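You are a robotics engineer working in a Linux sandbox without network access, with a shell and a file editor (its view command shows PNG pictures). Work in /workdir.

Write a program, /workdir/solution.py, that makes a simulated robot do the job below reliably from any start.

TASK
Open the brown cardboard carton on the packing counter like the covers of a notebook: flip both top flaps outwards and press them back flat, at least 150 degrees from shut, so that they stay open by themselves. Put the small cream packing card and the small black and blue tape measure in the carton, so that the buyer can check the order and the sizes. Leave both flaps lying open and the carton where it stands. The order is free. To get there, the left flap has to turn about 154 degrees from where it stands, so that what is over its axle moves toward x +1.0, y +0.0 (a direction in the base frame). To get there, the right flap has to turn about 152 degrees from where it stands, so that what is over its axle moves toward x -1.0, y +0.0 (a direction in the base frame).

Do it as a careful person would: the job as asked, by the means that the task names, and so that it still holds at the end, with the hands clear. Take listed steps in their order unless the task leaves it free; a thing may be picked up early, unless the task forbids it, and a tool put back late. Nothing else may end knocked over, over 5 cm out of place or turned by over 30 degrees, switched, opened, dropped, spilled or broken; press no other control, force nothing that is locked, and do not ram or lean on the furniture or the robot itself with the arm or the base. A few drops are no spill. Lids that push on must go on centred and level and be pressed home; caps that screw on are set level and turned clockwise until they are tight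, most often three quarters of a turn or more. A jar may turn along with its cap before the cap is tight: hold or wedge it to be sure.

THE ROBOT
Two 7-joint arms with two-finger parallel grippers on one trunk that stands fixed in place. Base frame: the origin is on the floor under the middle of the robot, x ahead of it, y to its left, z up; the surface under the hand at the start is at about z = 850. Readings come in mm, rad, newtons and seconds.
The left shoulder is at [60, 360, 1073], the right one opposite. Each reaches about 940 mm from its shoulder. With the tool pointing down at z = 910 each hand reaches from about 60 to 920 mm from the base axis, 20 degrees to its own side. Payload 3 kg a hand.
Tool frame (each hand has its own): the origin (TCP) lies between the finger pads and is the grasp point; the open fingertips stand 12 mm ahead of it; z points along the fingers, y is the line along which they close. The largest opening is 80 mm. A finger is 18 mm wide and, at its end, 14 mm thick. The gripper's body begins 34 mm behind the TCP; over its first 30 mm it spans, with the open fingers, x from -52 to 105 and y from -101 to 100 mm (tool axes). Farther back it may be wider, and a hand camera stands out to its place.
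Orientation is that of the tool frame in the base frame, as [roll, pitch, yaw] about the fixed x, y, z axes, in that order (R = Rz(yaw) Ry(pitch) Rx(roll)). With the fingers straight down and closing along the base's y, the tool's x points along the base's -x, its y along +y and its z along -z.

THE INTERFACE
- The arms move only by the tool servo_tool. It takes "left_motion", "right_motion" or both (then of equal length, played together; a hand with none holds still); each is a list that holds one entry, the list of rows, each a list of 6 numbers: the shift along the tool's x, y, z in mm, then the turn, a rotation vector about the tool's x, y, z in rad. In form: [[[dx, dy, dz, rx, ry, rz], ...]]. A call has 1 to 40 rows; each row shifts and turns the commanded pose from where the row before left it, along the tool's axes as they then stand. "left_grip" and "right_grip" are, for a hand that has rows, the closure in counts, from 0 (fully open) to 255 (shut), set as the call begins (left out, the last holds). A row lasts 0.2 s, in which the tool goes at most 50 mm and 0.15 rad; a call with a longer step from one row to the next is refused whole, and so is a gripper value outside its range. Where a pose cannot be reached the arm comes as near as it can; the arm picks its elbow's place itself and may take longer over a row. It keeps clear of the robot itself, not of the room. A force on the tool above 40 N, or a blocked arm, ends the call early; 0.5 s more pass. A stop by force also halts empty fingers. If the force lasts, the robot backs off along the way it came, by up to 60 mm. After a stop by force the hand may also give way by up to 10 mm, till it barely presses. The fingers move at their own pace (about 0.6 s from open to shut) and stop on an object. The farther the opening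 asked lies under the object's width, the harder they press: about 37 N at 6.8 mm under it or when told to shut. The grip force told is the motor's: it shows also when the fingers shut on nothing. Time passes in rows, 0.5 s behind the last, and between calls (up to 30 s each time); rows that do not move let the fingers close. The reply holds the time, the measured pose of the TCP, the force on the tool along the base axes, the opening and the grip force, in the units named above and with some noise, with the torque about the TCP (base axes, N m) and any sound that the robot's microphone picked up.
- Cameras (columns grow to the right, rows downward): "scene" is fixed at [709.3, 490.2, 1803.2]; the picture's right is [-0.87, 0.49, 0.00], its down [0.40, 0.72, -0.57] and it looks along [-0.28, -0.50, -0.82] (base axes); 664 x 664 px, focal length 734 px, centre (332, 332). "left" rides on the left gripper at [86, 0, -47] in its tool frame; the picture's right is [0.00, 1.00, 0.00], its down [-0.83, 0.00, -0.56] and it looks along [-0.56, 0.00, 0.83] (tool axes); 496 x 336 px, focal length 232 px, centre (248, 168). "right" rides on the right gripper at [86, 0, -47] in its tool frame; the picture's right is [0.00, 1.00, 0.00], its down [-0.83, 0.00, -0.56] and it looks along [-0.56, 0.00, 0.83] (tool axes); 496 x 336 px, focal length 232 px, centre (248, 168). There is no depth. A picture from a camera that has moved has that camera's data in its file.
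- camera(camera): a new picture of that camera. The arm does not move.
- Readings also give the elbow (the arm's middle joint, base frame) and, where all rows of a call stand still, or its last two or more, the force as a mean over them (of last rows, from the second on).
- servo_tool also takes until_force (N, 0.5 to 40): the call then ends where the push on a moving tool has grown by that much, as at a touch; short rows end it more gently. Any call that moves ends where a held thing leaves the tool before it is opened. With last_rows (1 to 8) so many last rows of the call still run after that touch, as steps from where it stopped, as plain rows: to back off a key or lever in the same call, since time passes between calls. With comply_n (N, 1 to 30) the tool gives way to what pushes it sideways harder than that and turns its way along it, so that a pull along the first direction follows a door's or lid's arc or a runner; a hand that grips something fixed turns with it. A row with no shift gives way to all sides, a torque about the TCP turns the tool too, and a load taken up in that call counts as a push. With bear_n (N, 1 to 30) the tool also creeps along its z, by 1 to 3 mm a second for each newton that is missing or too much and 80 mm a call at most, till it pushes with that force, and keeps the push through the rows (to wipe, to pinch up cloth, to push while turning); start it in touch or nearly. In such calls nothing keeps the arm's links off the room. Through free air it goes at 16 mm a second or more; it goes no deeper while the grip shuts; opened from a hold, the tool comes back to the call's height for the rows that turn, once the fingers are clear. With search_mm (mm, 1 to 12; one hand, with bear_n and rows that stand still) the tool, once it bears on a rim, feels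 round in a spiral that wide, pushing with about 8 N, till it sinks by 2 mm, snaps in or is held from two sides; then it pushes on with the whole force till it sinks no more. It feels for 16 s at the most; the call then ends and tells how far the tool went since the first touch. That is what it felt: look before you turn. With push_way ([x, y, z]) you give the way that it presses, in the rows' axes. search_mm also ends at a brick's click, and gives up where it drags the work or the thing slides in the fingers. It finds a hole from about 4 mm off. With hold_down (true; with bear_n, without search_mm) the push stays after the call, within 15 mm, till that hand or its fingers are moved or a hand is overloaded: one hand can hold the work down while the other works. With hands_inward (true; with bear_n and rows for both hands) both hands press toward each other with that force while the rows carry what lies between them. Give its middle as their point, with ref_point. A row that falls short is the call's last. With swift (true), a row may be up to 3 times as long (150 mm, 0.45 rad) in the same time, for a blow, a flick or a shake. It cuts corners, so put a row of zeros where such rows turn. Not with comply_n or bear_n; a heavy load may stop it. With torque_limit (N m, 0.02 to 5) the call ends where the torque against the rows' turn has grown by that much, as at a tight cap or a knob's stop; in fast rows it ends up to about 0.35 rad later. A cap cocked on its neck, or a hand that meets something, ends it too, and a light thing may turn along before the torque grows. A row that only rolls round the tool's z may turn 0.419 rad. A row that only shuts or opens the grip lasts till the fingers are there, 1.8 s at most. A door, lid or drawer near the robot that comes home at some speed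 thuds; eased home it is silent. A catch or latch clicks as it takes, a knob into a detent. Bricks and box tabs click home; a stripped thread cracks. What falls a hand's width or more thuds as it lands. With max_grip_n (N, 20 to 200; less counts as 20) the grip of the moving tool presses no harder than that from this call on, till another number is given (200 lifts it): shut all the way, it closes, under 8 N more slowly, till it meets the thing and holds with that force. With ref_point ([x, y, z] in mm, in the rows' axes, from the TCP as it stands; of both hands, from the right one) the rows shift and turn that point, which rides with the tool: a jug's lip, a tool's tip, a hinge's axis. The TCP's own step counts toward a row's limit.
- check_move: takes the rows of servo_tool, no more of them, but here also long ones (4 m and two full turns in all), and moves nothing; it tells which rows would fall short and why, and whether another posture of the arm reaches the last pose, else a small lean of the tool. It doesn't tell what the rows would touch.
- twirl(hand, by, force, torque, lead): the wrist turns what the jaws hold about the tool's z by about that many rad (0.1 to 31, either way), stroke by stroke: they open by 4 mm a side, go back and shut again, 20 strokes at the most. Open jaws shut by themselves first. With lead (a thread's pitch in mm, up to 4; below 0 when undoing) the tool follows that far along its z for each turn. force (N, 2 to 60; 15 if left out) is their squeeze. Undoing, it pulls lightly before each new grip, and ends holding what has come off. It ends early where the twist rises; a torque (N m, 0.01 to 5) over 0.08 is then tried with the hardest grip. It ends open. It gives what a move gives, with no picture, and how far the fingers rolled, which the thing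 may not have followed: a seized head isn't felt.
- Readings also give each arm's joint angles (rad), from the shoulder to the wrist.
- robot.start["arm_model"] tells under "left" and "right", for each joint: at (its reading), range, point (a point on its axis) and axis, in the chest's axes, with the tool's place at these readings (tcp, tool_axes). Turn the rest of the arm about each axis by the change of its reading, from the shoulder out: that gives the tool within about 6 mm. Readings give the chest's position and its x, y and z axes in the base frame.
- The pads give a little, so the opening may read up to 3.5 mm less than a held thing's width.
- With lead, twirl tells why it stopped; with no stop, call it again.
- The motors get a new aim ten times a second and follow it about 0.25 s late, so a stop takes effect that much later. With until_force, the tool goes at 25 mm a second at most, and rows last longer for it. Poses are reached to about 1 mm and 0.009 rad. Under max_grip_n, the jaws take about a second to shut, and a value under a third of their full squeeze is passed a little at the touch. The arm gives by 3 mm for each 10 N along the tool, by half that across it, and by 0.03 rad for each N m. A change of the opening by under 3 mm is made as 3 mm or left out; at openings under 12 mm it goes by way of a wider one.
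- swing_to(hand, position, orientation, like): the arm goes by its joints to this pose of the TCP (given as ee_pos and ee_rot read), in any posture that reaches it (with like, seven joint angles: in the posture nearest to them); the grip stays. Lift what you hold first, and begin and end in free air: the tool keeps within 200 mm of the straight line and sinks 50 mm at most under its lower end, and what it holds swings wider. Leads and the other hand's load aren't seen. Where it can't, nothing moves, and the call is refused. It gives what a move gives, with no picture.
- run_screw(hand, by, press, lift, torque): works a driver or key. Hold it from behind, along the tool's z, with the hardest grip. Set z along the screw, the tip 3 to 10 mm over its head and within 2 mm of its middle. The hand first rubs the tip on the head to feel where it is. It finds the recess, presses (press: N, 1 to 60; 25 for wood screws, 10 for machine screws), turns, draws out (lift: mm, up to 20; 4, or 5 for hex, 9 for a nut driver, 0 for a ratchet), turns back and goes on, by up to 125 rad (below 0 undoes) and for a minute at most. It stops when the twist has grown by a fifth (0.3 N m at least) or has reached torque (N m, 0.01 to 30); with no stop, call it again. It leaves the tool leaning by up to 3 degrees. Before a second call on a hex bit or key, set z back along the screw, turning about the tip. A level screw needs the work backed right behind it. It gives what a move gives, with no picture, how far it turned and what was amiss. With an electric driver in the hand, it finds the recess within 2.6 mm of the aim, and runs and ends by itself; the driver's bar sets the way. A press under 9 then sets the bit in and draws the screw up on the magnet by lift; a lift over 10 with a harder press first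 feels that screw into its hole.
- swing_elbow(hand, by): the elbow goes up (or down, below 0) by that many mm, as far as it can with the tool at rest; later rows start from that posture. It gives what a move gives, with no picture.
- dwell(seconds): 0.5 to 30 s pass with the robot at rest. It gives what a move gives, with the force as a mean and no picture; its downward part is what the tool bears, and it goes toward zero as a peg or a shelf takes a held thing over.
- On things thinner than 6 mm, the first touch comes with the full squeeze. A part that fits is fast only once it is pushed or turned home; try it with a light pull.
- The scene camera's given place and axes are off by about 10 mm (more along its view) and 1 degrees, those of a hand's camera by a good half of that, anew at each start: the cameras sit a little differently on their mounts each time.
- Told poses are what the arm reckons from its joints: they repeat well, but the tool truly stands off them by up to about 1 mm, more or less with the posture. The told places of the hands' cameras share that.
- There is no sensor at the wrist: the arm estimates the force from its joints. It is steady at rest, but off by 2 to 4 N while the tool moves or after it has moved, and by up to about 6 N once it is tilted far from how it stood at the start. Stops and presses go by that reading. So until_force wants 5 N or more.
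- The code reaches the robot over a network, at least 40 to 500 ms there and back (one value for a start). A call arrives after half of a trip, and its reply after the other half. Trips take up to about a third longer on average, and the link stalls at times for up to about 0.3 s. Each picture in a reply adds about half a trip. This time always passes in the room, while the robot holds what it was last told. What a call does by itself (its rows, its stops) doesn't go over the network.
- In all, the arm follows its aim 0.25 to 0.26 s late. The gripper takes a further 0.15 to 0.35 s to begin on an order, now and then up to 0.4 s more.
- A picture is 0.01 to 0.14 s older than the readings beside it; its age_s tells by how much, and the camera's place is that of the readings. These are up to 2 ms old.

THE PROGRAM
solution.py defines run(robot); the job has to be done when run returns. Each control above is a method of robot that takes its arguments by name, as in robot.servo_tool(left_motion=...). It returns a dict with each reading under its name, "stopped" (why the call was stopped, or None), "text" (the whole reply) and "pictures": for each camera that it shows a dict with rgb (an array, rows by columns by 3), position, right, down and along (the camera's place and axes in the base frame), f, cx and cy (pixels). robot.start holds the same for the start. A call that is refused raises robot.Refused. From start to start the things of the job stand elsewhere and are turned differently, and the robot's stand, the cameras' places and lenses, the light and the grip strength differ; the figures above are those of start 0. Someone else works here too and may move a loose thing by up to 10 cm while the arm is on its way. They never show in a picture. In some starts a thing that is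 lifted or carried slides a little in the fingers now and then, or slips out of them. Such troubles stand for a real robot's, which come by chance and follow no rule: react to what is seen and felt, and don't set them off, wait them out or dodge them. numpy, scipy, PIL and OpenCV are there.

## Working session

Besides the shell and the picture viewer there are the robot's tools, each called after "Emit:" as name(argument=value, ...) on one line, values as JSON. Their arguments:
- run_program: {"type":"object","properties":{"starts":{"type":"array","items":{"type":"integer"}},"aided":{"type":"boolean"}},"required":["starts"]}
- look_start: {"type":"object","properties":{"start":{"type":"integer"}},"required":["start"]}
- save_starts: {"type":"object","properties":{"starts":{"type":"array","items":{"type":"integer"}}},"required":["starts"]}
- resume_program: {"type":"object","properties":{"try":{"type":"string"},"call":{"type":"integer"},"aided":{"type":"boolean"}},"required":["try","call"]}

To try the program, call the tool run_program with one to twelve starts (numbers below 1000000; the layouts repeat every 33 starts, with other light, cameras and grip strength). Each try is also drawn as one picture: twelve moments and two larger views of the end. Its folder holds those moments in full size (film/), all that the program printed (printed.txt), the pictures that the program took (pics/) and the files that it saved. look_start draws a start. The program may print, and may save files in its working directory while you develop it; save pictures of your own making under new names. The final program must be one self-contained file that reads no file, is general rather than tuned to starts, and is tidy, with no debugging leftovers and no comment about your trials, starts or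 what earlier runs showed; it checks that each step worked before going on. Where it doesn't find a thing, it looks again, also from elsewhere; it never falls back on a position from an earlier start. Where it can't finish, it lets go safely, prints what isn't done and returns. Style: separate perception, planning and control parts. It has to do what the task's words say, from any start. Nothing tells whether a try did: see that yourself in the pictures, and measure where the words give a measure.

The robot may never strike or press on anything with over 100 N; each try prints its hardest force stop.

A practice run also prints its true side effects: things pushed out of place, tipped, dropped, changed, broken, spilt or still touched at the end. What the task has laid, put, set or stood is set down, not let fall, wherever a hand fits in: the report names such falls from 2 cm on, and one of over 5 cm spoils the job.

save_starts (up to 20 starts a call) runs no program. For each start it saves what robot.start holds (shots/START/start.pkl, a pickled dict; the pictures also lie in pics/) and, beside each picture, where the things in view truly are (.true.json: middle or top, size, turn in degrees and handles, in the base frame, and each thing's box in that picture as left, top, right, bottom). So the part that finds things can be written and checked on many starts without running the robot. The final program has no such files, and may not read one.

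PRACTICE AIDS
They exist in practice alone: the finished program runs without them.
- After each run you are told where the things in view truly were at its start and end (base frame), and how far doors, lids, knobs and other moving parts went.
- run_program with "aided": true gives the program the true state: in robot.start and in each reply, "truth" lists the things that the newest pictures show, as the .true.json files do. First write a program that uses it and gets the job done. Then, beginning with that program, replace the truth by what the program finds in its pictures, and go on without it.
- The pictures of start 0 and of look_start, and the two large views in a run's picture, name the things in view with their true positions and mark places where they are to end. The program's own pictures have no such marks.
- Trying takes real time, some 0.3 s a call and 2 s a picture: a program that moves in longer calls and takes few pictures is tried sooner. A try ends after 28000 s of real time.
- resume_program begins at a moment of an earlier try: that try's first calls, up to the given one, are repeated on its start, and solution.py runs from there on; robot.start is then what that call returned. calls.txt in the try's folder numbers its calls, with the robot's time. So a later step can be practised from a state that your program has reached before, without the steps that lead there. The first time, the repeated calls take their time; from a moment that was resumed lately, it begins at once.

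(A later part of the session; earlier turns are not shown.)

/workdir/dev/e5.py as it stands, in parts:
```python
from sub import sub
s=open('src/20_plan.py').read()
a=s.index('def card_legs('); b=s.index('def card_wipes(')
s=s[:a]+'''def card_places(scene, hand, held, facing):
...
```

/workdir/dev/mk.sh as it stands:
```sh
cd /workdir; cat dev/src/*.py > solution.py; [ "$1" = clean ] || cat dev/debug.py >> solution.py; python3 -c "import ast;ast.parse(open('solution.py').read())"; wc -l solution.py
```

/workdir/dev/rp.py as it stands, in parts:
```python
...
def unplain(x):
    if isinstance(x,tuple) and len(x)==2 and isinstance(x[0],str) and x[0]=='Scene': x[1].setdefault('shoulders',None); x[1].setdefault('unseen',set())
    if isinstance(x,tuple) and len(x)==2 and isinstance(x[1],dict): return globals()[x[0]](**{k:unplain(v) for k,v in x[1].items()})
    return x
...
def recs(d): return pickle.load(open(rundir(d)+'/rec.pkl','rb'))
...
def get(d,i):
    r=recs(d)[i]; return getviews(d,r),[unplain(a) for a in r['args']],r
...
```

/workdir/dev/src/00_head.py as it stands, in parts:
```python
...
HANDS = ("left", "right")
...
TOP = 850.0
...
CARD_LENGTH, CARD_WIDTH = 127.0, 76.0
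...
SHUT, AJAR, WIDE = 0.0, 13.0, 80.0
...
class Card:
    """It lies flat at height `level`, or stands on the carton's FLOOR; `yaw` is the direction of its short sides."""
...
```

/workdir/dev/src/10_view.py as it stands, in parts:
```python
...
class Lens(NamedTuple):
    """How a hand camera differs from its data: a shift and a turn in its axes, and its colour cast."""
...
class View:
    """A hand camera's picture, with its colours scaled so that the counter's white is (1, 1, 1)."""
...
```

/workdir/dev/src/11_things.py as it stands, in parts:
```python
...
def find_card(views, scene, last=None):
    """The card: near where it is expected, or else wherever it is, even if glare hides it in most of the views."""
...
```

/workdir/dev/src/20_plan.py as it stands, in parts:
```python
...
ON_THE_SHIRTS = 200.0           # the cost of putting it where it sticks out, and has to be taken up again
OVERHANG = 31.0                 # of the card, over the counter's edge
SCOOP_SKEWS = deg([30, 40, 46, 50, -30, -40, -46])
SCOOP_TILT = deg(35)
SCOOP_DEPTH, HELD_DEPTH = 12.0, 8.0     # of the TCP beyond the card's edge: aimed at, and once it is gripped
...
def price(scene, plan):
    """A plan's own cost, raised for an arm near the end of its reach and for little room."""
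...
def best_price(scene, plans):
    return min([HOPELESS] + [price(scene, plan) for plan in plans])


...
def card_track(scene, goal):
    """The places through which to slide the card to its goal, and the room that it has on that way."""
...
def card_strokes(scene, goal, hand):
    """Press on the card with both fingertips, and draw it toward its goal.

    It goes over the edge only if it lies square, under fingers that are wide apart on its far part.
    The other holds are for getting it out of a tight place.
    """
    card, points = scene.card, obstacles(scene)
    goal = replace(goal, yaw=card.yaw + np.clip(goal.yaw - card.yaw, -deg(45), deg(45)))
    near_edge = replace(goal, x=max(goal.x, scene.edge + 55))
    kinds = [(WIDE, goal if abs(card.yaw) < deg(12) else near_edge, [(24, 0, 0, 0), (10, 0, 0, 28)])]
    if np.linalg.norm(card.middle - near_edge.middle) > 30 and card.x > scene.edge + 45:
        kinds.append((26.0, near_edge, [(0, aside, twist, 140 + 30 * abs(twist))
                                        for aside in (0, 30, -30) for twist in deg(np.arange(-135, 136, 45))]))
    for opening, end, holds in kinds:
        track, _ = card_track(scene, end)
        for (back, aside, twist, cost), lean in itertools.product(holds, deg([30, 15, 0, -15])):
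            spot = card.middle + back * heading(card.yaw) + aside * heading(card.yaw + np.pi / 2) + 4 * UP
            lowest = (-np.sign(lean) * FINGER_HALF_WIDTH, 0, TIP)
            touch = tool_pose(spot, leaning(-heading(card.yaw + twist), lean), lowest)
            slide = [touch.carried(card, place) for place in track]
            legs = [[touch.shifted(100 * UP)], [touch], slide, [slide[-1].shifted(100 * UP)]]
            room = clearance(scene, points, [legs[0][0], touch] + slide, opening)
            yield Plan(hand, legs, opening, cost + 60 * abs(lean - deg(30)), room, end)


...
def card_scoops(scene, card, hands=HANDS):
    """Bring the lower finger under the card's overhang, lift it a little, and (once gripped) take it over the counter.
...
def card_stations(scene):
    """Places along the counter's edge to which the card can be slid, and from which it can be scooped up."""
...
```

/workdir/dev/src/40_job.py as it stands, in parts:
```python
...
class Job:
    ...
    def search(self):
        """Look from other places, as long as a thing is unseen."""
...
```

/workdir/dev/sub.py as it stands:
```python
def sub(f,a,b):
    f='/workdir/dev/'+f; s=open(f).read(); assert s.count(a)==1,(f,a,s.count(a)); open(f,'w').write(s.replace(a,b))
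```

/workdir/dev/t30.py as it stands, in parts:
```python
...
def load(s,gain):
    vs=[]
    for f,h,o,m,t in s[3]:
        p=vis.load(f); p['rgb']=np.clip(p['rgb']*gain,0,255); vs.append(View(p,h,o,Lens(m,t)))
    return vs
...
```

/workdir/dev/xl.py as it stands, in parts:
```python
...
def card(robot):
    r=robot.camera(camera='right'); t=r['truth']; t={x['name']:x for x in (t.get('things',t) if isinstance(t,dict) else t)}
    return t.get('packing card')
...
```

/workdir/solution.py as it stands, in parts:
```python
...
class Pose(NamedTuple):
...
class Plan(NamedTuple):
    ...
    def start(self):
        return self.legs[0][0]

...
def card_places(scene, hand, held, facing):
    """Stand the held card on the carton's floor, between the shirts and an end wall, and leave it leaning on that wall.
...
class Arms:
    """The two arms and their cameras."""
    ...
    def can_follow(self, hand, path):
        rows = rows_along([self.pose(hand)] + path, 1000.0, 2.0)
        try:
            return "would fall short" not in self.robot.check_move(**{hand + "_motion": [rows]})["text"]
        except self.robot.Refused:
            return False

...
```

```bash
cd /workdir; sed -n '/^put_card/,$p' runs/060_start203/log.txt | cut -c1-230 | tail -34; echo; sed -n '/^put_card/,$p' runs/060_start211/log.txt | cut -c1-200 | grep -v '#' | head -40; sed -n '115,150p' runs/059_start211/calls.txt | tr '\n' ';'
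```

```text
      #90 205.8 r 5 [ 374.8 -442.   968.5] F [-1.2, -0.8, 0.1] w 79.9 q [ 0.7 -0.3 -0.9  2.5 -0.3  1.4  0.1] ez 1387.1 
    [25] find_card 1 [ 356.2 -439.7  850.5] -0  err [-0.8  0.3  0.5 -0.3] 0.0s
    plan right [ 316.8 -495.5  939.4] z [0.63, 0.64, -0.44] cost 27 room 10 open 80 1.0s
      #93 211.8 r 18 [ 316.6 -495.4  939.3] F [-0.9, 3.0, 2.7] w 79.9 q [ 0.1 -1.  -1.5  3.   0.1  0.7  0.1] ez 1254.0 
    [26] find_card 1 [ 356.9 -439.7  850.5] -0  err [-0.1  0.3  0.5 -0.2] 0.0s
      #95 218.2 r 14 [ 350.4 -465.9  869.3] F [-2.0, -0.4, 1.5] w 79.9 q [ 0.5 -0.9 -1.8  3.   0.2  0.4 -0.2] ez 1243.1 
      #96 220.2 r 5 [ 350.3 -465.4  889.7] F [-0.9, 2.4, 0.1] w 79.9 q [ 0.5 -0.9 -1.7  3.   0.2  0.4 -0.1] ez 1251.0 
      #97 222.7 r 3 [ 350.4 -465.4  890. ] F [-0.7, 2.5, 1.2] w 0.3 q [ 0.5 -0.9 -1.7  3.   0.2  0.4 -0.1] ez 1250.2 
      #98 224.0 r 2 [ 357.3 -466.2  905.8] F [-1.6, 1.3, 0.7] w 0.3 q [ 0.4 -1.  -1.6  3.   0.3  0.5 -0.1] ez 1252.8 
      #100 227.5 r 5 [ 450.5 -466.4  967.3] F [0.1, 0.8, 0.0] w 0.3 q [ 0.7 -1.  -1.5  2.9  0.4  0.4  0.1] ez 1255.2 
    plan right [ 554.1   10.4 1060. ] z [0.12, 0.89, -0.44] cost 0 room 40 open 0 0.9s
      #102 235.4 r 28 [ 554.5   10.2 1062.4] F [-2.0, 2.8, 1.6] w 0.3 q [ 2.3 -0.8 -1.6  2.3  0.7  0.2  0.3] ez 1296.0 
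      #103 237.2 l 4 [ 495.9  314.5 1322. ] F [0.0, -0.3, 0.9] w 0.0 q [ 0.1 -0.2 -0.2  1.7  0.5  1.9 -0.9] ez 1399.0 
    [27] held seen [ 556.9   47.9 1045.9] 1021.9 true ([557.0, 47.0, 1046.0], 1022.0)
      check row 5: joint 1 at its end (1 is at the shoulder); short by 13.0 mm and 0.14 rad; another p
      check row 3: joint 1, 7 at its end (1 is at the shoulder); short by 30.0 mm and 1.082 rad; anoth
      check row 5: joint 1 at its end (1 is at the shoulder); short by 23.0 mm and 0.244 rad; another 
      check row 3: joint 1, 7 at its end (1 is at the shoulder); short by 30.0 mm and 1.117 rad; anoth
    plan right [ 659.6 -104.4 1056.6] z [-0.32, -0.14, -0.94] cost 206 room 12 open 13 5.9s
      #110 245.6 r 18 [ 659.7 -105.1 1055.8] F [-1.0, 1.3, 0.5] w 0.3 q [ 2.9 -1.  -1.8  1.1 -0.9  1.9  0.2] ez 1214.8 
      #111 251.0 r 8 [ 659.  -103.5  946.1] F [-0.5, 1.4, 0.6] w 0.3 q [ 2.8 -1.2 -1.8  1.3 -0.9  1.8  0.2] ez 1179.9 
    card before [644.0, -110.0, 910.0] 85 [855.0, 965.0]
      #112 253.8 r 3 [ 659.  -103.4  946.3] F [0.0, 1.5, 0.2] w 13.3 q [ 2.8 -1.2 -1.8  1.3 -0.9  1.8  0.2] ez 1178.9 
    card after [656.0, -113.0, 885.0] 54 [854.0, 916.0]
      #113 257.2 r 7 [ 659.6 -104.7 1046.6] F [-2.4, 0.4, -2.2] w 13.3 q [ 2.8 -1.1 -1.8  1.1 -0.9  1.9  0.2] ez 1213.9 
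    card out [656.0, -113.0, 885.0] 54 [854.0, 916.0]
    [28] find_card 1 [ 655.7 -117.2  853.5] 126  err [ -0.3  -4.2 -31.5   0.4] 0.0s
      #116 261.4 l 6 [ 494.8  324.5 1295.1] F [-0.1, -1.3, -0.5] w 0.0 q [ 0.1 -0.3 -0.1  1.8  0.1  1.7 -0.9] ez 1398.9 
      #118 266.0 r 14 [ 492.4 -267.8 1293.8] F [-1.2, 1.2, -0.1] w 13.3 q [ 1.9 -1.  -0.9  1.7 -0.7  2.  -0. ] ez 1288.1 
      #119 267.9 r 3 [ 492.5 -267.9 1293.7] F [-1.1, 1.0, -0.2] w 0.0 q [ 1.9 -1.  -0.9  1.7 -0.7  2.  -0. ] ez 1288.1 
take_stock
    [29] find_carton 2 [578.3  28.3  36.4 168.  165.7] err [-0.7  0.3  0.4] true 170.0 165.5 0.1s
    [30] find_bottle 2 [848.6 151.1] true ([850.0, 150.0, 956.0], 0) 0.0s
END {'all': 121, 'servo_tool': 64, 'camera': 36, 'check_move': 24} 406s

put_card
    plan right [ 263.  -497.9  939.4] z [0.57, 0.72, -0.4] cost 65 room 6 open 80 4.0s
    plan right [ 430.5 -370.1  969.4] z [-0.5, 0.0, -0.87] cost 0 room 22 open 80 0.8s
    [27] find_card 1 [ 409.1 -370.1  850.5] -0  err [-0.9 -0.1  0.5 -0.1] 0.0s
    plan right [ 431.3 -370.2  969.4] z [-0.5, 0.0, -0.87] cost 0 room 21 open 80 0.8s
    [28] find_card 1 [ 409.3 -369.8  850.5] -0  err [-0.7  0.2  0.5 -0. ] 0.0s
    [29] find_card 1 [ 326.2 -425.2  850.5] -1  err [-1.8 -0.2  0.5 -0. ] 0.0s
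    plan right [ 348.4 -425.6  969.4] z [-0.5, 0.01, -0.87] cost 0 room 23 open 80 0.5s
    [30] find_card 1 [ 326.4 -425.   850.5] -1  err [-1.6 -0.   0.5 -0.1] 0.0s
    plan right [ 348.6 -425.5  969.4] z [-0.5, 0.01, -0.87] cost 0 room 23 open 80 0.4s
    [31] find_card 1 [ 326.4 -425.1  850.5] -1  err [-1.6 -0.1  0.5 -0.2] 0.0s
    [32] find_card 1 [ 304.6 -438.4  850.5] -0  err [-1.4 -0.4  0.5 -0. ] 0.0s
    plan right [ 265.4 -494.4  939.4] z [0.57, 0.72, -0.4] cost 27 room 4 open 80 0.4s
    [33] find_card 1 [ 305.3 -437.5  850.5] -0  err [-0.7  0.5  0.5 -0. ] 0.0s
    plan right [ 543.7    9.5 1060. ] z [0.02, 0.92, -0.4] cost 0 room 40 open 0 0.4s
    [34] held seen [ 548.3   48.4 1044.4] 1019.4 true ([548.0, 48.0, 1046.0], 1021.0)
    plan right [ 628.1 -130.  1051.1] z [-0.53, -0.05, -0.84] cost 113 room 7 open 13 0.8s
    card before [608.0, -132.0, 904.0] 85 [855.0, 953.0]
    card after [614.0, -133.0, 892.0] 81 [854.0, 929.0]
    card out [616.0, -143.0, 888.0] 64 [854.0, 923.0]
    [35] find_card 1 [ 614.  -141.5  853.5] 103  err [ -2.    1.5 -34.5   0.2] 0.0s
take_stock
    [36] find_carton 2 [573.   16.   13.2 167.9 166.7] err [-1.  -1.   0.2] true 168.4 165.4 0.1s
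    [37] find_bottle 2 [829.3 151.1] true ([831.0, 153.0, 956.0], 0) 0.0s
END {'all': 135, 'servo_tool': 74, 'camera': 41, 'check_move': 23} 417s
115 239.0 s servo_tool;116 240.3 s servo_tool;117 241.7 s servo_tool;118 241.8 s camera;119 243.7 s servo_tool;120 248.8 s servo_tool;121 250.4 s servo_tool;122 250.5 s camera;123 250.7 s check_move;124 253.9 s servo_tool;125 254.0 s camera;126 254.2 s check_move;127 254.9 s servo_tool;128 256.3 s servo_tool;129 257.7 s servo_tool;130 257.8 s camera;131 259.7 s servo_tool;132 262.0 s servo_tool;133 263.6 s servo_tool;134 263.7 s camera;135 263.9 s check_move;136 264.7 s servo_tool;137 264.7 s camera;138 264.9 s check_move;139 265.7 s servo_tool;140 267.1 s servo_tool;141 268.2 s servo_tool;142 268.3 s camera;143 270.2 s servo_tool;144 271.1 s servo_tool;145 272.7 s servo_tool;146 272.8 s camera;147 273.1 s check_move;148 277.2 s servo_tool;149 277.3 s camera;150 282.3 s servo_tool;
```

```bash
cd /workdir; sed -n '88,160p' runs/059_start211/calls.txt | sed 's/servo_tool/S/; s/camera/CAM/; s/check_move/chk/; s/ s / /' | tr '\n' ';'; echo; python3 - <<'EOF'
import glob,json
for f in sorted(glob.glob('runs/059_start211/pics/*.json'))[-32:]:
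    j=json.load(open(f)); print(f[-14:-5], j.get('position'))
EOF
```

```text
88 204.2 CAM;89 204.8 chk;90 205.5 S;91 206.9 S;92 208.3 S;93 208.3 CAM;94 210.2 S;95 214.0 S;96 215.6 S;97 215.6 CAM;98 217.8 S;99 217.8 chk;100 222.0 S;101 223.6 S;102 223.6 CAM;103 223.8 CAM;104 226.9 chk;105 227.0 CAM;106 227.1 CAM;107 230.1 chk;108 230.2 CAM;109 230.3 CAM;110 232.8 chk;111 233.2 chk;112 237.8 S;113 237.8 CAM;114 238.2 chk;115 239.0 S;116 240.3 S;117 241.7 S;118 241.8 CAM;119 243.7 S;120 248.8 S;121 250.4 S;122 250.5 CAM;123 250.7 chk;124 253.9 S;125 254.0 CAM;126 254.2 chk;127 254.9 S;128 256.3 S;129 257.7 S;130 257.8 CAM;131 259.7 S;132 262.0 S;133 263.6 S;134 263.7 CAM;135 263.9 chk;136 264.7 S;137 264.7 CAM;138 264.9 chk;139 265.7 S;140 267.1 S;141 268.2 S;142 268.3 CAM;143 270.2 S;144 271.1 S;145 272.7 S;146 272.8 CAM;147 273.1 chk;148 277.2 S;149 277.3 CAM;150 282.3 S;151 283.9 S;152 285.6 S;153 286.6 S;154 286.7 CAM;155 288.5 S;156 288.7 chk;157 294.4 S;158 295.8 S;159 295.9 CAM;160 296.4 chk;
/064_left [549.8, 10.0, 1149.8]
/077_left [449.3, 388.7, 1337.5]
078_right [449.4, -353.1, 1341.4]
/082_left [368.2, 419.2, 1028.9]
/087_left [354.8, 428.5, 955.7]
/098_left [518.7, 241.2, 1099.9]
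/102_left [442.4, 387.5, 1339.1]
103_right [449.3, -353.2, 1341.5]
108_right [370.9, -363.9, 1052.9]
113_right [372.3, -362.8, 954.1]
118_right [312.6, -255.2, 1052.1]
/124_left [442.2, 387.4, 1339.2]
125_right [442.2, -353.9, 1340.1]
/127_left [442.2, 387.4, 1339.2]
128_right [442.2, -353.9, 1340.1]
/130_left [442.2, 387.4, 1339.2]
131_right [442.2, -353.9, 1340.1]
136_right [320.8, -270.1, 1054.4]
141_right [321.4, -270.2, 953.4]
146_right [313.7, -451.3, 1051.9]
149_right [327.6, -435.5, 1054.7]
154_right [328.6, -433.5, 952.5]
159_right [273.3, -457.7, 1052.1]
162_right [283.4, -454.6, 1053.0]
167_right [283.2, -454.3, 953.3]
171_right [272.5, -458.2, 1053.0]
174_right [191.2, -478.5, 991.0]
180_right [230.5, -447.2, 958.6]
/185_left [443.4, 386.0, 1339.5]
192_right [548.6, -155.5, 1117.6]
/198_left [442.7, 386.6, 1340.6]
199_right [442.8, -352.6, 1341.6]
```

```bash
cd /workdir; cat > dev/t50.py <<'EOF'
exec(open('/workdir/dev/rp.py').read())
vs,a,r=get('060_start211',27); scene=a[0]
lens=Lens(*r['views'][0][3:])
print(scene.edge,scene.carton,scene.card)
v=View(vis.load('../runs/059_start211/pics/118_right.png'),'right',80,lens)
c=find_card([v],scene,Card(303,-270,0,TOP)); print(c)
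for p in sorted(card_stations(scene),key=lambda p:price(scene,p))[:14]: print(p.hand,p.goal[0].middle,np.degrees(p.goal[1]).round(),'cost %.0f room %.1f price %.0f'%(p.cost,p.room,price(scene,p)))
scene.card=c
print('scoops',[(round(np.degrees(p.goal[1])),round(p.room,1),round(price(scene,p),0)) for p in card_scoops(scene,c,['right'])])
for p in sorted(card_stations(scene),key=lambda p:price(scene,p))[:8]:
    print(p.hand,p.goal[0].middle,np.degrees(p.goal[1]).round(),'cost %.0f room %.1f price %.0f'%(p.cost,p.room,price(scene,p)),[round(float(s.room),1) for s in card_strokes(scene,p.goal[0],'right')][:8])
EOF
python3 dev/t50.py
```

```text
295.2665428226313 Carton(x=np.float64(572.9039787628457), y=np.float64(16.305965985399414), yaw=np.float64(0.22994745129461283), plus_angle=np.float64(2.9254622659409995), minus_angle=np.float64(2.9012903379314405)) Card(x=np.float64(408.31259695322933), y=np.float64(-369.9040028908916), yaw=np.float64(-0.007418871966359264), level=850.0)
Card(x=np.float64(358.66080170619324), y=np.float64(-277.7466261513586), yaw=np.float64(-0.017439575834896415), level=850.0)
right [ 302.3 -441.9  850.5] 46.0 cost 65 room 6.3 price 150
right [ 302.3 -441.9  850.5] 46.0 cost 83 room 6.3 price 168
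right [ 302.3 -279.9  850.5] -46.0 cost 83 room 6.3 price 171
right [ 302.3 -261.9  850.5] -46.0 cost 87 room 5.3 price 174
right [ 302.3 -459.9  850.5] 46.0 cost 135 room 6.3 price 195
right [ 302.3 -261.9  850.5] -40.0 cost 87 room 5.3 price 210
right [ 302.3 -459.9  850.5] 40.0 cost 135 room 12.8 price 211
right [ 302.3 -459.9  850.5] 46.0 cost 153 room 6.3 price 213
right [ 302.3 -459.9  850.5] 40.0 cost 153 room 12.8 price 229
left [ 302.3 -369.9  850.5] -30.0 cost 247 room 23.5 price 247
left [ 302.3 -387.9  850.5] -30.0 cost 251 room 23.5 price 251
left [ 302.3 -351.9  850.5] -30.0 cost 251 room 23.5 price 251
left [ 302.3 -405.9  850.5] -30.0 cost 254 room 23.5 price 254
left [ 302.3 -333.9  850.5] -30.0 cost 254 room 23.5 price 254
scoops [(30, np.float64(-3.4), inf), (30, np.float64(-3.4), inf), (40, np.float64(-7.0), inf), (40, np.float64(-7.0), inf), (46, np.float64(-9.2), inf), (46, np.float64(-9.2), inf), (50, np.float64(-0.3), inf), (50, np.float64(-0.3), inf), (-30, np.float64(-6.2), inf), (-30, np.float64(-3.4), inf), (-40, np.float64(-7.0), inf), (-40, np.float64(-7.0), inf), (-46, np.float64(-4.1), inf), (-46, np.float64(-4.1), inf)]
right [ 302.3 -475.7  850.5] 46.0 cost 94 room 6.3 price 135 [-1.8, -1.8, -1.8, -1.8, -0.8, -9.9, -4.1, -1.5]
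right [ 302.3 -457.7  850.5] 46.0 cost 83 room 6.3 price 146 [-1.8, -1.8, -1.8, -1.8, -0.8, -9.9, -4.1, -1.5]
right [ 302.3 -277.7  850.5] -46.0 cost 65 room 6.3 price 150 [-1.8, -1.8, -1.8, -1.8, -0.8, -9.9, -4.1, -1.5]
right [ 302.3 -475.7  850.5] 46.0 cost 112 room 6.3 price 153 [-1.8, -1.8, -1.8, -1.8, -0.8, -9.9, -4.1, -1.5]
right [ 302.3 -259.7  850.5] -46.0 cost 69 room 5.3 price 153 [-1.8, -1.8, -1.8, -1.8, -0.8, -9.9, -4.1, -1.5]
right [ 302.3 -475.7  850.5] 40.0 cost 94 room 9.9 price 157 [-1.8, -1.8, -1.8, -1.8, -0.8, -9.9, -4.1, -1.5]
right [ 302.3 -439.7  850.5] 46.0 cost 71 room 6.3 price 159 [-1.8, -1.8, -1.8, -1.8, -0.8, -9.9, -4.1, -1.5]
right [ 302.3 -457.7  850.5] 40.0 cost 83 room 12.8 price 162 [-1.8, -1.8, -1.8, -1.8, -0.8, -9.9, -4.1, -1.5]
```

```bash
cd /workdir; cat > dev/t51.py <<'EOF'
exec(open('/workdir/dev/rp.py').read())
R=recs('060_start203'); vs,a,r=get('060_start203',26); scene=a[0]; held=R[27]['res']
plans=sorted(card_places(scene,'right',held,1),key=lambda p:price(scene,p))
for p in plans[:16]: print(p.start.position,np.round(p.start.axes[:,2],2).tolist(),np.round(p.start.axes[:,0],2).tolist(),'cost %.0f room %.0f price %.0f'%(p.cost,p.room,price(scene,p)))
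src=''.join(open(f).read() for f in sorted(glob.glob('src/*.py')))
open('/workdir/solution.py','w').write(src+'''
def run(robot):
    arms=Arms(robot); paths=%r
    paths=[[Pose(np.array(a),np.array(b)) for a,b in p] for p in paths]
    def show():
        print(arms.state['right_joint angles'],arms.state['right_elbow'],[arms.can_follow('right',p) for p in paths])
    show()
    for by in (40,100,-200):
        arms.state=robot.swing_elbow(hand='right',by=by); print(arms.state['text'][:150]); show()
'''%[[(q.position.tolist(),q.axes.tolist()) for q in p.path] for p in plans[:6]])
EOF
python3 dev/t51.py
```

```text
[ 661.7 -102.9 1051.7] [-0.37, -0.18, -0.91] [-0.71, -0.57, 0.41] cost 144 room 9 price 203
[ 663.7 -101.4 1046.4] [-0.42, -0.22, -0.88] [-0.69, -0.56, 0.47] cost 113 room 6 price 216
[ 659.6 -104.4 1056.6] [-0.32, -0.14, -0.94] [-0.74, -0.58, 0.34] cost 206 room 12 price 232
[ 652.8 -109.5 1046.4] [0.42, 0.22, -0.88] [0.69, 0.56, 0.47] cost 206 room 9 price 240
[ 676.9  -91.7 1046.4] [0.42, 0.22, -0.88] [0.69, 0.56, 0.47] cost 215 room 9 price 248
[ 628.6 -127.3 1046.4] [0.42, 0.22, -0.88] [0.69, 0.56, 0.47] cost 215 room 9 price 249
[ 650.8 -110.9 1040.7] [0.47, 0.26, -0.84] [0.66, 0.54, 0.53] cost 198 room 6 price 254
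[ 654.8 -108.  1051.7] [0.37, 0.18, -0.91] [0.71, 0.57, 0.41] cost 238 room 13 price 260
[ 683.7  -86.6 1056.6] [-0.32, -0.14, -0.94] [-0.74, -0.58, 0.34] cost 197 room 13 price 264
[ 678.9  -90.2 1051.7] [0.37, 0.18, -0.91] [0.71, 0.57, 0.41] cost 247 room 11 price 273
[ 630.6 -125.8 1051.7] [0.37, 0.18, -0.91] [0.71, 0.57, 0.41] cost 247 room 11 price 273
[ 657.5 -106.  1061. ] [-0.27, -0.1, -0.96] [-0.76, -0.59, 0.27] cost 263 room 16 price 275
[ 681.6  -88.2 1061. ] [-0.27, -0.1, -0.96] [-0.76, -0.59, 0.27] cost 254 room 16 price 287
[ 675.   -93.1 1040.7] [0.47, 0.26, -0.84] [0.66, 0.54, 0.53] cost 207 room 5 price 291
[ 656.8 -106.5 1056.6] [0.32, 0.14, -0.94] [0.74, 0.58, 0.34] cost 299 room 14 price 316
[ 679.4  -89.8 1064.9] [-0.22, -0.05, -0.97] [-0.78, -0.6, 0.21] cost 307 room 16 price 318
```

Emit:
resume_program(try="060_start203", call=104)

```text
start 203: the program ran to its end; ended at 257 s after 27 calls; force stops 0; side effects: packing slip is still touched; picture: runs/061_start203/film.png
truly, at the start (base frame, mm): left flap middle [632.0, 68.0, 952.0], turned to 10.8 degrees (shut 0.0, open 170.0); right flap middle [532.0, -6.0, 954.0], turned to 12.9 degrees (shut 0.0, open 170.0); packing card middle [460.0, -370.0, 850.0], turned -90.0 degrees; unsealed red-marked Brivenn t-shirt carton middle [582.0, 31.0, 895.0], turned -144.0 degrees; tape measure middle [637.0, 382.0, 883.0], turned 116.0 degrees; lid middle [850.0, 150.0, 1060.0], turned -90.0 degrees; rubber stamp middle [630.0, -280.0, 889.0], turned -90.0 degrees; iron plug middle [935.0, 490.0, 1050.0], turned -90.0 degrees; water bottle middle [850.0, 150.0, 956.0], turned -90.0 degrees; bagged t-shirt middle [582.0, 28.0, 917.0]; tumbler middle [850.0, 270.0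, 896.0], turned -90.0 degrees; pen pot middle [860.0, 410.0, 899.0], turned -90.0 degrees; bagged t-shirt middle [581.0, 31.0, 892.0]
truly, at the end (base frame, mm): left flap middle [721.0, 132.0, 951.0], turned to 170.0 degrees (shut 0.0, open 170.0); right flap middle [438.0, -75.0, 955.0], turned to 165.5 degrees (shut 0.0, open 170.0); packing card middle [557.0, 47.0, 1045.0], turned -51.0 degrees; unsealed red-marked Brivenn t-shirt carton middle [579.0, 28.0, 895.0], turned -144.0 degrees; tape measure middle [481.0, 159.0, 887.0], turned 36.0 degrees; bagged t-shirt middle [579.0, 26.0, 917.0]; bagged t-shirt middle [579.0, 29.0, 892.0]; bagged t-shirt middle [578.0, 32.0, 867.0]; lid middle [850.0, 150.0, 1060.0], turned -90.0 degrees; water bottle middle [850.0, 150.0, 956.0], turned -90.0 degrees; rubber stamp middle [630.0, -280.0, 889.0], turned -90.0 degrees; tape dispenser middle [860.0, -70.0, 886.0], turned -90.0 degrees; ink pad middle [810.0, -270.0, 858.0], turned -90.0 degrees; tumbler middle [850.0, 270.0, 896.0], turned -90.0 degrees
truly, parts that move: left flap turns from 0 (shut) to 170 (open) degrees: 10.8 at the start, 10.8 to 170 on the way, 170 at the end; right flap turns from 0 (shut) to 170 (open) degrees: 12.9 at the start, 0 to 165.5 on the way, 165.5 at the end; cash box key turns from 0 (shut) to 90 (open) degrees: 0 at the start, 0 to 0 on the way, 0 at the end; cash box lid turns from 0 (shut) to 105 (open) degrees: -0 at the start, -0 to -0 on the way, -0 at the end; top packing counter drawer slides from 0 (shut) to 488 (open) mm: 0 at the start, 0 to 0 on the way, 0 at the end; iron heat dial turns from 0 (shut) to 270 (open) degrees: 0 at the start, 0 to 0 on the way, 0 at the end
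[2.257, -0.789, -1.56, 2.286, 0.714, 0.178, 0.267] [265.0, -481.1, 1295.8] [False, False, True, False, False, False]
time: 242.5
left_ee_pos: [496.1, 314.5, 1321.9]
left_ee_rot: [-2.669, 0.257, 2.314]
left_ft_force: [0.2, -0.5, 0.7]
left_moment: [0.02, -0.2, -0.23]
l
[2.276, -0.602, -1.602, 2.236, 1.086, 0.312, 0.016] [239.9, -444.9, 1331.8] [False, False, True, False, False, False]
time: 247.4
left_ee_pos: [496.1, 314.5, 1321.8]
left_ee_rot: [-2.669, 0.257, 2.314]
left_ft_force: [-0.6, -0.7, 0.9]
left_moment: [0.03, -0.06, -0.07]
[2.536, -0.192, -1.986, 2.196, 1.478, 0.668, -0.136] [179.1, -350.9, 1377.1] [False, False, True, False, False, False]
time: 253.9
left_ee_pos: [496.3, 314.2, 1321.8]
left_ee_rot: [-2.669, 0.257, 2.314]
left_ft_force: [-1.6, -0.8, -0.7]
left_moment: [0.05, -0.17, -0.13
[2.241, -1.105, -1.644, 2.313, -0.485, 0.131, 1.178] [301.0, -532.1, 1209.2] [False, False, True, False, False, False]
```

```bash
cd /workdir/dev; cat > t52.py <<'EOF'
exec(open('/workdir/dev/rp.py').read())
import re
def stations2(scene):
    overhangs = scene.card.x < scene.edge + CARD_WIDTH / 2
    for shift in np.arange(-216, 217, 18):
        goal = Card(scene.edge + CARD_WIDTH / 2 - OVERHANG, scene.card.y + shift, 0.0, TOP)
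        _, room = card_track(scene, goal)
        if room <= -15: continue
        cost = 0.2 * abs(shift) + 60 * (overhangs and shift != 0) + 3 * max(0, 15 - room) + 30 * max(0, 3 - room)
        nearly = replace(scene, card=replace(goal, x=scene.edge + 55))
        for hand in HANDS:
            stroke = best_price(scene, card_strokes(nearly, goal, hand))
            for plan in card_scoops(scene, goal, [hand]):
                yield plan._replace(cost=plan.cost + cost + stroke, goal=plan.goal+(stroke,))
seen=set(); part=int(sys.argv[1])
for d in sorted(glob.glob('../runs/05[158]_start*')+glob.glob('../runs/060*'),reverse=True):
    n=int(d.split('start')[1])
    if n%33 in seen or n%33%2!=part: continue
    log=open(d+'/log.txt').read()
    m=re.search(r'\[(\d+)\] find_card 1',log[log.index('put_card'):]); seen.add(n%33)
    scene=unplain(recs(d)[int(m[1])]['args'][0])
    f=lambda p:'%s y%+4.0f sk%3.0f p%3.0f'%(p.hand[0],p.goal[0].y-scene.card.y,np.degrees(p.goal[1]),price(scene,p))
    t0=time.time(); a=min(card_stations(scene),key=lambda p:price(scene,p)); t1=time.time(); b=min(stations2(scene),key=lambda p:price(scene,p))
    print(n%33,'edge %.0f'%scene.edge,f(a),'|',f(b),'stroke %.0f'%b.goal[2],'%.1f %.1f'%(t1-t0,time.time()-t1),'' if f(a)[:13]==f(b)[:13] else '  <--',flush=True)
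EOF
python3 t52.py 0 > /tmp/a.txt & python3 t52.py 1 > /tmp/b.txt; wait; cat /tmp/a.txt /tmp/b.txt | sort -n
```

```text
0 edge 296 r y +54 sk-46 p144 | r y +54 sk-46 p144 stroke 0 1.7 3.8 
1 edge 296 r y+108 sk-40 p108 | r y+108 sk-40 p108 stroke 0 1.4 3.4 
2 edge 294 r y -72 sk 46 p149 | r y -72 sk 46 p167 stroke 18 1.4 3.5 
3 edge 346 r y -54 sk 46 p115 | r y -54 sk 46 p115 stroke 0 1.6 3.9 
4 edge 296 r y -54 sk 46 p 82 | r y -54 sk 46 p 82 stroke 0 1.6 4.0 
5 edge 346 r y -72 sk 46 p106 | r y -54 sk 46 p113 stroke 0 1.5 3.5   <--
6 edge 395 r y -54 sk 46 p 79 | r y -54 sk 46 p 87 stroke 8 1.4 3.5 
7 edge 346 r y+126 sk-40 p 97 | r y+126 sk-40 p 97 stroke 0 1.5 3.8 
8 edge 246 r y+144 sk-46 p117 | r y -72 sk 46 p211 stroke 6 1.3 3.3   <--
9 edge 295 r y +54 sk-40 p101 | r y +36 sk-40 p112 stroke 0 1.4 3.4   <--
10 edge 395 r y -36 sk 40 p 56 | r y -36 sk 40 p 56 stroke 0 2.2 5.2 
11 edge 345 r y -72 sk 46 p107 | r y -54 sk 46 p114 stroke 0 1.5 3.9   <--
12 edge 445 r y  +0 sk 30 p 27 | r y  +0 sk 30 p 27 stroke 0 2.1 5.5 
13 edge 295 r y -72 sk 46 p150 | r y -72 sk 46 p169 stroke 19 1.5 3.5 
14 edge 395 r y -54 sk 46 p 79 | r y -54 sk 46 p 79 stroke 0 1.6 3.8 
15 edge 246 r y -54 sk 40 p 59 | r y -54 sk 40 p 59 stroke 0 1.5 4.0 
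16 edge 346 r y  +0 sk-40 p137 | r y  +0 sk-40 p137 stroke 0 1.5 3.2 
17 edge 394 r y -36 sk 40 p 56 | r y -36 sk 40 p 56 stroke 0 1.7 4.8 
18 edge 346 r y -54 sk 40 p 66 | r y -54 sk 40 p 66 stroke 0 1.5 4.0 
19 edge 445 r y +54 sk-30 p 72 | r y +54 sk-30 p 72 stroke 0 1.9 3.6 
20 edge 296 r y+126 sk-46 p131 | r y+108 sk-46 p149 stroke 0 1.6 4.5   <--
21 edge 296 r y +72 sk-46 p122 | r y +36 sk-46 p174 stroke 9 1.5 3.6   <--
22 edge 345 r y+180 sk-30 p 83 | r y+180 sk-30 p 83 stroke 0 1.6 4.2 
23 edge 494 r y  +0 sk 30 p 27 | r y  +0 sk 30 p 27 stroke 0 1.5 3.8 
24 edge 345 r y +90 sk-40 p105 | r y +72 sk-40 p113 stroke 0 1.6 4.5   <--
25 edge 495 r y  +0 sk 30 p 27 | r y  +0 sk 30 p 27 stroke 0 1.4 3.3 
26 edge 247 r y+108 sk-30 p158 | r y+108 sk-30 p158 stroke 0 1.3 3.4 
27 edge 345 r y -54 sk 40 p 65 | r y -54 sk 40 p 65 stroke 0 1.6 3.8 
28 edge 346 r y +72 sk-30 p 61 | r y +72 sk-30 p 61 stroke 0 1.6 3.7 
29 edge 246 r y -90 sk 46 p178 | r y -72 sk 46 p216 stroke 20 1.6 3.9   <--
30 edge 396 r y -36 sk 30 p 34 | r y -36 sk 30 p 34 stroke 0 1.4 3.6 
31 edge 297 r y +90 sk-30 p 76 | r y +54 sk-40 p 95 stroke 16 1.4 3.5   <--
32 edge 246 r y -72 sk 46 p208 | r y -72 sk 46 p222 stroke 15 1.4 3.5 
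```

```bash
cd /workdir/dev; cat > t53.py <<'EOF'
exec(open('/workdir/dev/rp.py').read())
import re
seen=set(); part=int(sys.argv[1])
for d in sorted(glob.glob('../runs/05[158]_start*')+glob.glob('../runs/060*'),reverse=True):
    n=int(d.split('start')[1])
    if n%33 in seen or n%33%2!=part: continue
    log=open(d+'/log.txt').read()
    m=re.search(r'\[(\d+)\] find_card 1',log[log.index('put_card'):]); seen.add(n%33)
    scene=unplain(recs(d)[int(m[1])]['args'][0])
    out=[];ys=[]
    for p in sorted(card_stations(scene),key=lambda p:price(scene,p)):
        g=p.goal[0]
        if g.y in ys or len(ys)>2: continue
        ys.append(g.y); nearly = replace(scene, card=replace(g, x=scene.edge + 55))
        out.append('%s y%+4.0f p%3.0f r%3.0f/%3.0f'%(p.hand[0],g.y-scene.card.y,price(scene,p),max(s.room for s in card_strokes(nearly,g,p.hand)),max(s.room for s in card_strokes(scene,g,p.hand) if s.opening==WIDE)))
    print(n%33,' | '.join(out),flush=True)
EOF
python3 t53.py 0 > /tmp/a.txt & python3 t53.py 1 > /tmp/b.txt; wait; cat /tmp/a.txt /tmp/b.txt | sort -n
```

```text
0 r y +54 p144 r 40/ 40 | r y+108 p149 r 28/ 28 | r y +72 p150 r 40/ 40
1 r y+108 p108 r 27/ 26 | r y +90 p118 r 40/ 40 | r y +72 p123 r 40/ 40
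2 r y -72 p149 r 23/ 40 | r y -90 p199 r 13/ 40 | l y  +0 p247 r 40/ 40
3 r y -54 p115 r 40/ 40 | r y -72 p117 r 35/ 40 | r y+126 p127 r 10/ 21
4 r y -54 p 82 r 40/ 40 | r y -72 p 88 r 40/ 40 | r y -90 p 95 r 40/ 40
5 r y -72 p106 r 25/ 22 | r y -54 p113 r 37/ 22 | r y -36 p131 r 40/ 22
6 r y -54 p 79 r 30/ 37 | r y -72 p 85 r 19/ 36 | r y+144 p 94 r  7/ 22
7 r y+126 p 97 r 40/ 40 | r y+180 p101 r 35/ 40 | r y+162 p102 r 40/ 40
8 r y+144 p117 r 40/ 40 | r y+162 p119 r 28/ 40 | r y+126 p126 r 40/ 40
9 r y +54 p101 r 14/ 26 | r y +36 p112 r 29/ 33 | r y +18 p118 r 40/ 40
10 r y -36 p 56 r 40/ 40 | r y -54 p 59 r 35/ 37 | r y -72 p 61 r 24/ 36
11 r y -72 p107 r 15/ 33 | r y -54 p114 r 30/ 33 | r y -36 p132 r 36/ 33
12 r y  +0 p 27 r 40/ 40 | r y -18 p 31 r 40/ 40 | r y -36 p 34 r 39/ 40
13 r y -72 p150 r 22/ 36 | r y +90 p171 r  8/ 19 | r y+108 p174 r  5/ 15
14 r y -54 p 79 r 33/ 37 | r y -72 p 85 r 19/ 40 | r y -36 p 97 r 40/ 40
15 r y -54 p 59 r 35/ 37 | r y -36 p 60 r 40/ 40 | r y -72 p 70 r 23/ 38
16 r y  +0 p137 r 40/ 40 | r y -18 p153 r 40/ 40 | r y +18 p158 r 26/ 26
17 r y -36 p 56 r 40/ 40 | r y -54 p 59 r 30/ 36 | r y -72 p 63 r 18/ 40
18 r y -54 p 66 r 40/ 40 | r y -36 p 75 r 40/ 40 | r y -18 p 90 r 40/ 40
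19 r y +54 p 72 r 40/ 40 | r y +18 p 72 r 40/ 40 | r y +72 p 79 r 26/ 39
20 r y+126 p131 r 10/ 29 | r y+108 p149 r 28/ 33 | r y -72 p150 r 40/ 40
21 r y +72 p122 r  8/ 24 | r y +90 p124 r  4/ 19 | r y +54 p144 r 14/ 33
22 r y+180 p 83 r 40/ 40 | r y+198 p 87 r 40/ 40 | r y+216 p 90 r 40/ 40
23 r y  +0 p 27 r 40/ 40 | r y -18 p 31 r 40/ 40 | r y -36 p 34 r 40/ 40
24 r y +90 p105 r 22/ 33 | r y +72 p113 r 40/ 40 | r y +54 p117 r 40/ 40
25 r y  +0 p 27 r 40/ 40 | r y -18 p 31 r 40/ 40 | r y +18 p 32 r 40/ 40
26 r y+108 p158 r 29/ 29 | r y +72 p159 r 40/ 40 | r y +54 p159 r 40/ 40
27 r y -54 p 65 r 40/ 40 | r y -36 p 75 r 40/ 40 | r y -72 p 77 r 32/ 40
28 r y +72 p 61 r 40/ 40 | r y +90 p 65 r 40/ 40 | r y +36 p 76 r 40/ 40
29 r y -90 p178 r 10/ 36 | r y -72 p196 r 17/ 38 | l y  +0 p247 r 40/ 40
30 r y -36 p 34 r 38/ 40 | r y -18 p 35 r 40/ 40 | r y -54 p 38 r 34/ 36
31 r y +90 p 76 r 40/ 40 | r y +54 p 79 r 40/ 40 | r y +72 p 83 r 40/ 40
32 r y -72 p208 r 17/ 35 | l y  +0 p247 r 40/ 40 | r y -90 p248 r  9/ 35
```

```bash
cd /workdir; python3 - <<'EOF'
from PIL import Image
import json
d='runs/059_start211/pics/'
fs=['108_right','113_right','118_right','136_right','141_right','146_right']
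im=Image.new('RGB',(496*3,336*2))
for i,f in enumerate(fs):
    im.paste(Image.open(d+f+'.png'),(496*(i%3),336*(i//3))); j=json.load(open(d+f+'.json')); print(f,j['position'],j['right'],j['along'])
im.save('/tmp/m.png')
EOF
```

```text
108_right [370.9, -363.9, 1052.9] [0.7026, 0.7116, 0.0052] [0.0576, -0.0495, -0.9971]
113_right [372.3, -362.8, 954.1] [0.7012, 0.7129, -0.0062] [0.0476, -0.0555, -0.9974]
118_right [312.6, -255.2, 1052.1] [0.7096, 0.7046, -0.0016] [0.0522, -0.0548, -0.9972]
136_right [320.8, -270.1, 1054.4] [0.7199, 0.6941, 0.0004] [0.0496, -0.051, -0.9975]
141_right [321.4, -270.2, 953.4] [0.718, 0.696, 0.0011] [0.0554, -0.0557, -0.9969]
146_right [313.7, -451.3, 1051.9] [0.7057, 0.7085, -0.0042] [0.0472, -0.0531, -0.9975]
```

View /tmp/m.png

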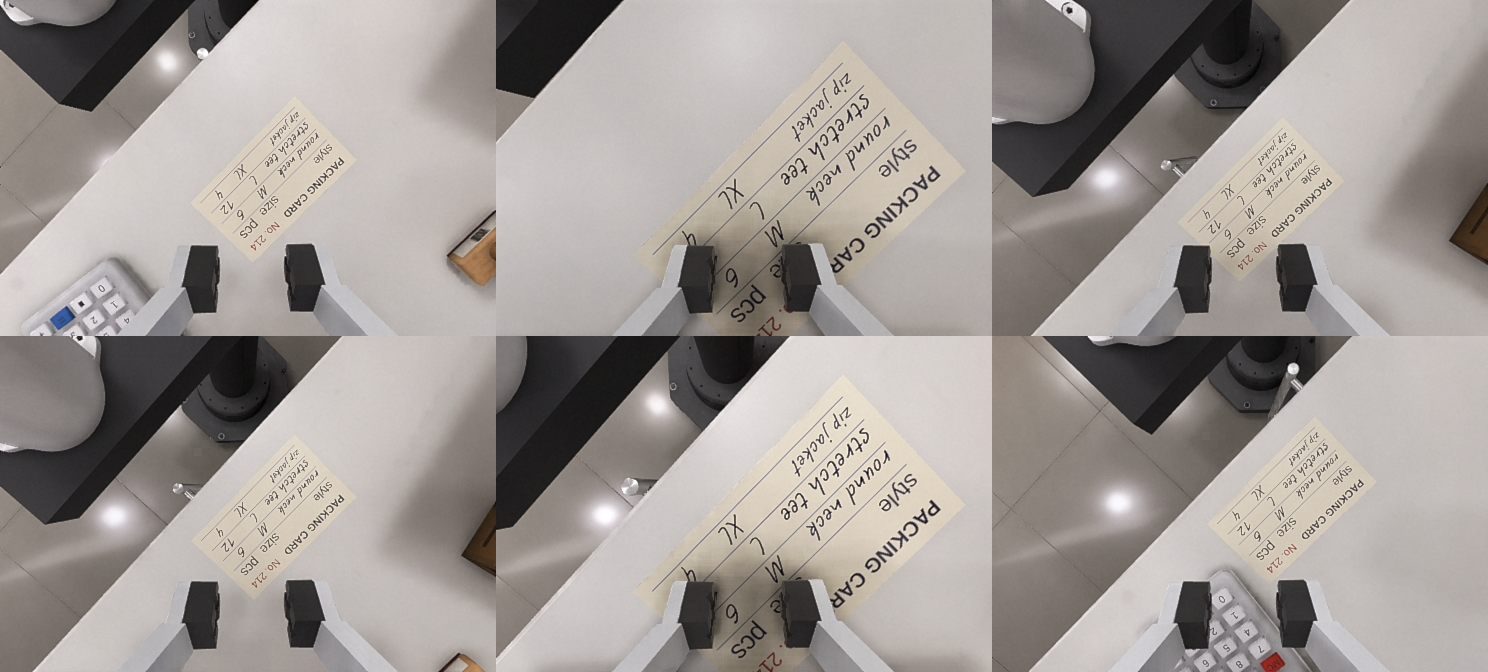

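```bash
cd /workdir/dev; cat > e1.py <<'EOF'
from sub import sub
f='src/20_plan.py'
sub(f,'''    overhangs = scene.card.x < scene.edge + CARD_WIDTH / 2
    for shift in np.arange(-216, 217, 18):
        goal = Card(scene.edge + CARD_WIDTH / 2 - OVERHANG, scene.card.y + shift, 0.0, TOP)
        _, room = card_track(scene, goal)
        cost = 0.2 * abs(shift) + 60 * (overhangs and shift != 0) + 3 * max(0, 15 - room) + 30 * max(0, 3 - room)
        for plan in card_scoops(scene, goal) if room > -15 else ():
            yield plan._replace(cost=plan.cost + cost)
''','''    for shift in np.arange(-216, 217, 18):
        goal = Card(scene.edge + CARD_WIDTH / 2 - OVERHANG, scene.card.y + shift, 0.0, TOP)
        _, room = card_track(scene, goal)
        if room <= -15:
            continue
        last_strokes = card_strokes(replace(scene, card=replace(goal, x=scene.edge + NEAR_EDGE)), goal, "right")
        hand_room = max(stroke.room for stroke in last_strokes)
        cost = 0.2 * abs(shift) + 3 * max(0, 15 - room) + 30 * max(0, 3 - room) + 20 * max(0, 8 - hand_room)
        already_there = shift == 0 and scene.card.x < scene.edge + CARD_WIDTH / 2
        for plan in card_scoops(scene, goal):
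            yield plan._replace(cost=plan.cost + (-60 if already_there else cost))
''')
sub(f,'''x=max(goal.x, scene.edge + 55))''','''x=max(goal.x, scene.edge + NEAR_EDGE))''')
sub(f,'''card.x > scene.edge + 45:''','''card.x > scene.edge + NEAR_EDGE - 10:''')
sub(f,'''OVERHANG = 31.0                 # of the card, over the counter's edge
''','''OVERHANG = 31.0                 # of the card, over the counter's edge
NEAR_EDGE = 55.0                # from that edge to the middle of a card that is still safe to turn
''')
EOF
python3 e1.py; python3 t53.py 0 > /tmp/a2.txt & python3 t53.py 1 > /tmp/b2.txt; wait; diff <(cat /tmp/a.txt /tmp/b.txt | sort -n) <(cat /tmp/a2.txt /tmp/b2.txt | sort -n); python3 t50.py | tail -8; cd ..; sh dev/mk.sh
```

```text
7c7
< 6 r y -54 p 79 r 30/ 37 | r y -72 p 85 r 19/ 36 | r y+144 p 94 r  7/ 22
---
> 6 r y -54 p 79 r 30/ 37 | r y -72 p 85 r 19/ 36 | r y -36 p 97 r 40/ 40
14c14
< 13 r y -72 p150 r 22/ 36 | r y +90 p171 r  8/ 19 | r y+108 p174 r  5/ 15
---
> 13 r y -72 p150 r 22/ 36 | r y +90 p179 r  8/ 19 | r y -90 p195 r 20/ 40
22c22
< 21 r y +72 p122 r  8/ 24 | r y +90 p124 r  4/ 19 | r y +54 p144 r 14/ 33
---
> 21 r y +72 p122 r  8/ 24 | r y +54 p144 r 14/ 33 | r y +36 p165 r 22/ 35
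right [ 302.3 -475.7  850.5] 46.0 cost 94 room 6.3 price 135 [-1.8, -1.8, -1.8, -1.8, -0.8, -9.9, -4.1, -1.5]
right [ 302.3 -457.7  850.5] 46.0 cost 83 room 6.3 price 146 [-1.8, -1.8, -1.8, -1.8, -0.8, -9.9, -4.1, -1.5]
right [ 302.3 -475.7  850.5] 46.0 cost 112 room 6.3 price 153 [-1.8, -1.8, -1.8, -1.8, -0.8, -9.9, -4.1, -1.5]
right [ 302.3 -475.7  850.5] 40.0 cost 94 room 9.9 price 157 [-1.8, -1.8, -1.8, -1.8, -0.8, -9.9, -4.1, -1.5]
right [ 302.3 -277.7  850.5] -46.0 cost 74 room 6.3 price 158 [-1.8, -1.8, -1.8, -1.8, -0.8, -9.9, -4.1, -1.5]
right [ 302.3 -439.7  850.5] 46.0 cost 71 room 6.3 price 159 [-1.8, -1.8, -1.8, -1.8, -0.8, -9.9, -4.1, -1.5]
right [ 302.3 -457.7  850.5] 40.0 cost 83 room 12.8 price 162 [-1.8, -1.8, -1.8, -1.8, -0.8, -9.9, -4.1, -1.5]
right [ 302.3 -457.7  850.5] 46.0 cost 101 room 6.3 price 164 [-1.8, -1.8, -1.8, -1.8, -0.8, -9.9, -4.1, -1.5]
2063 solution.py
```

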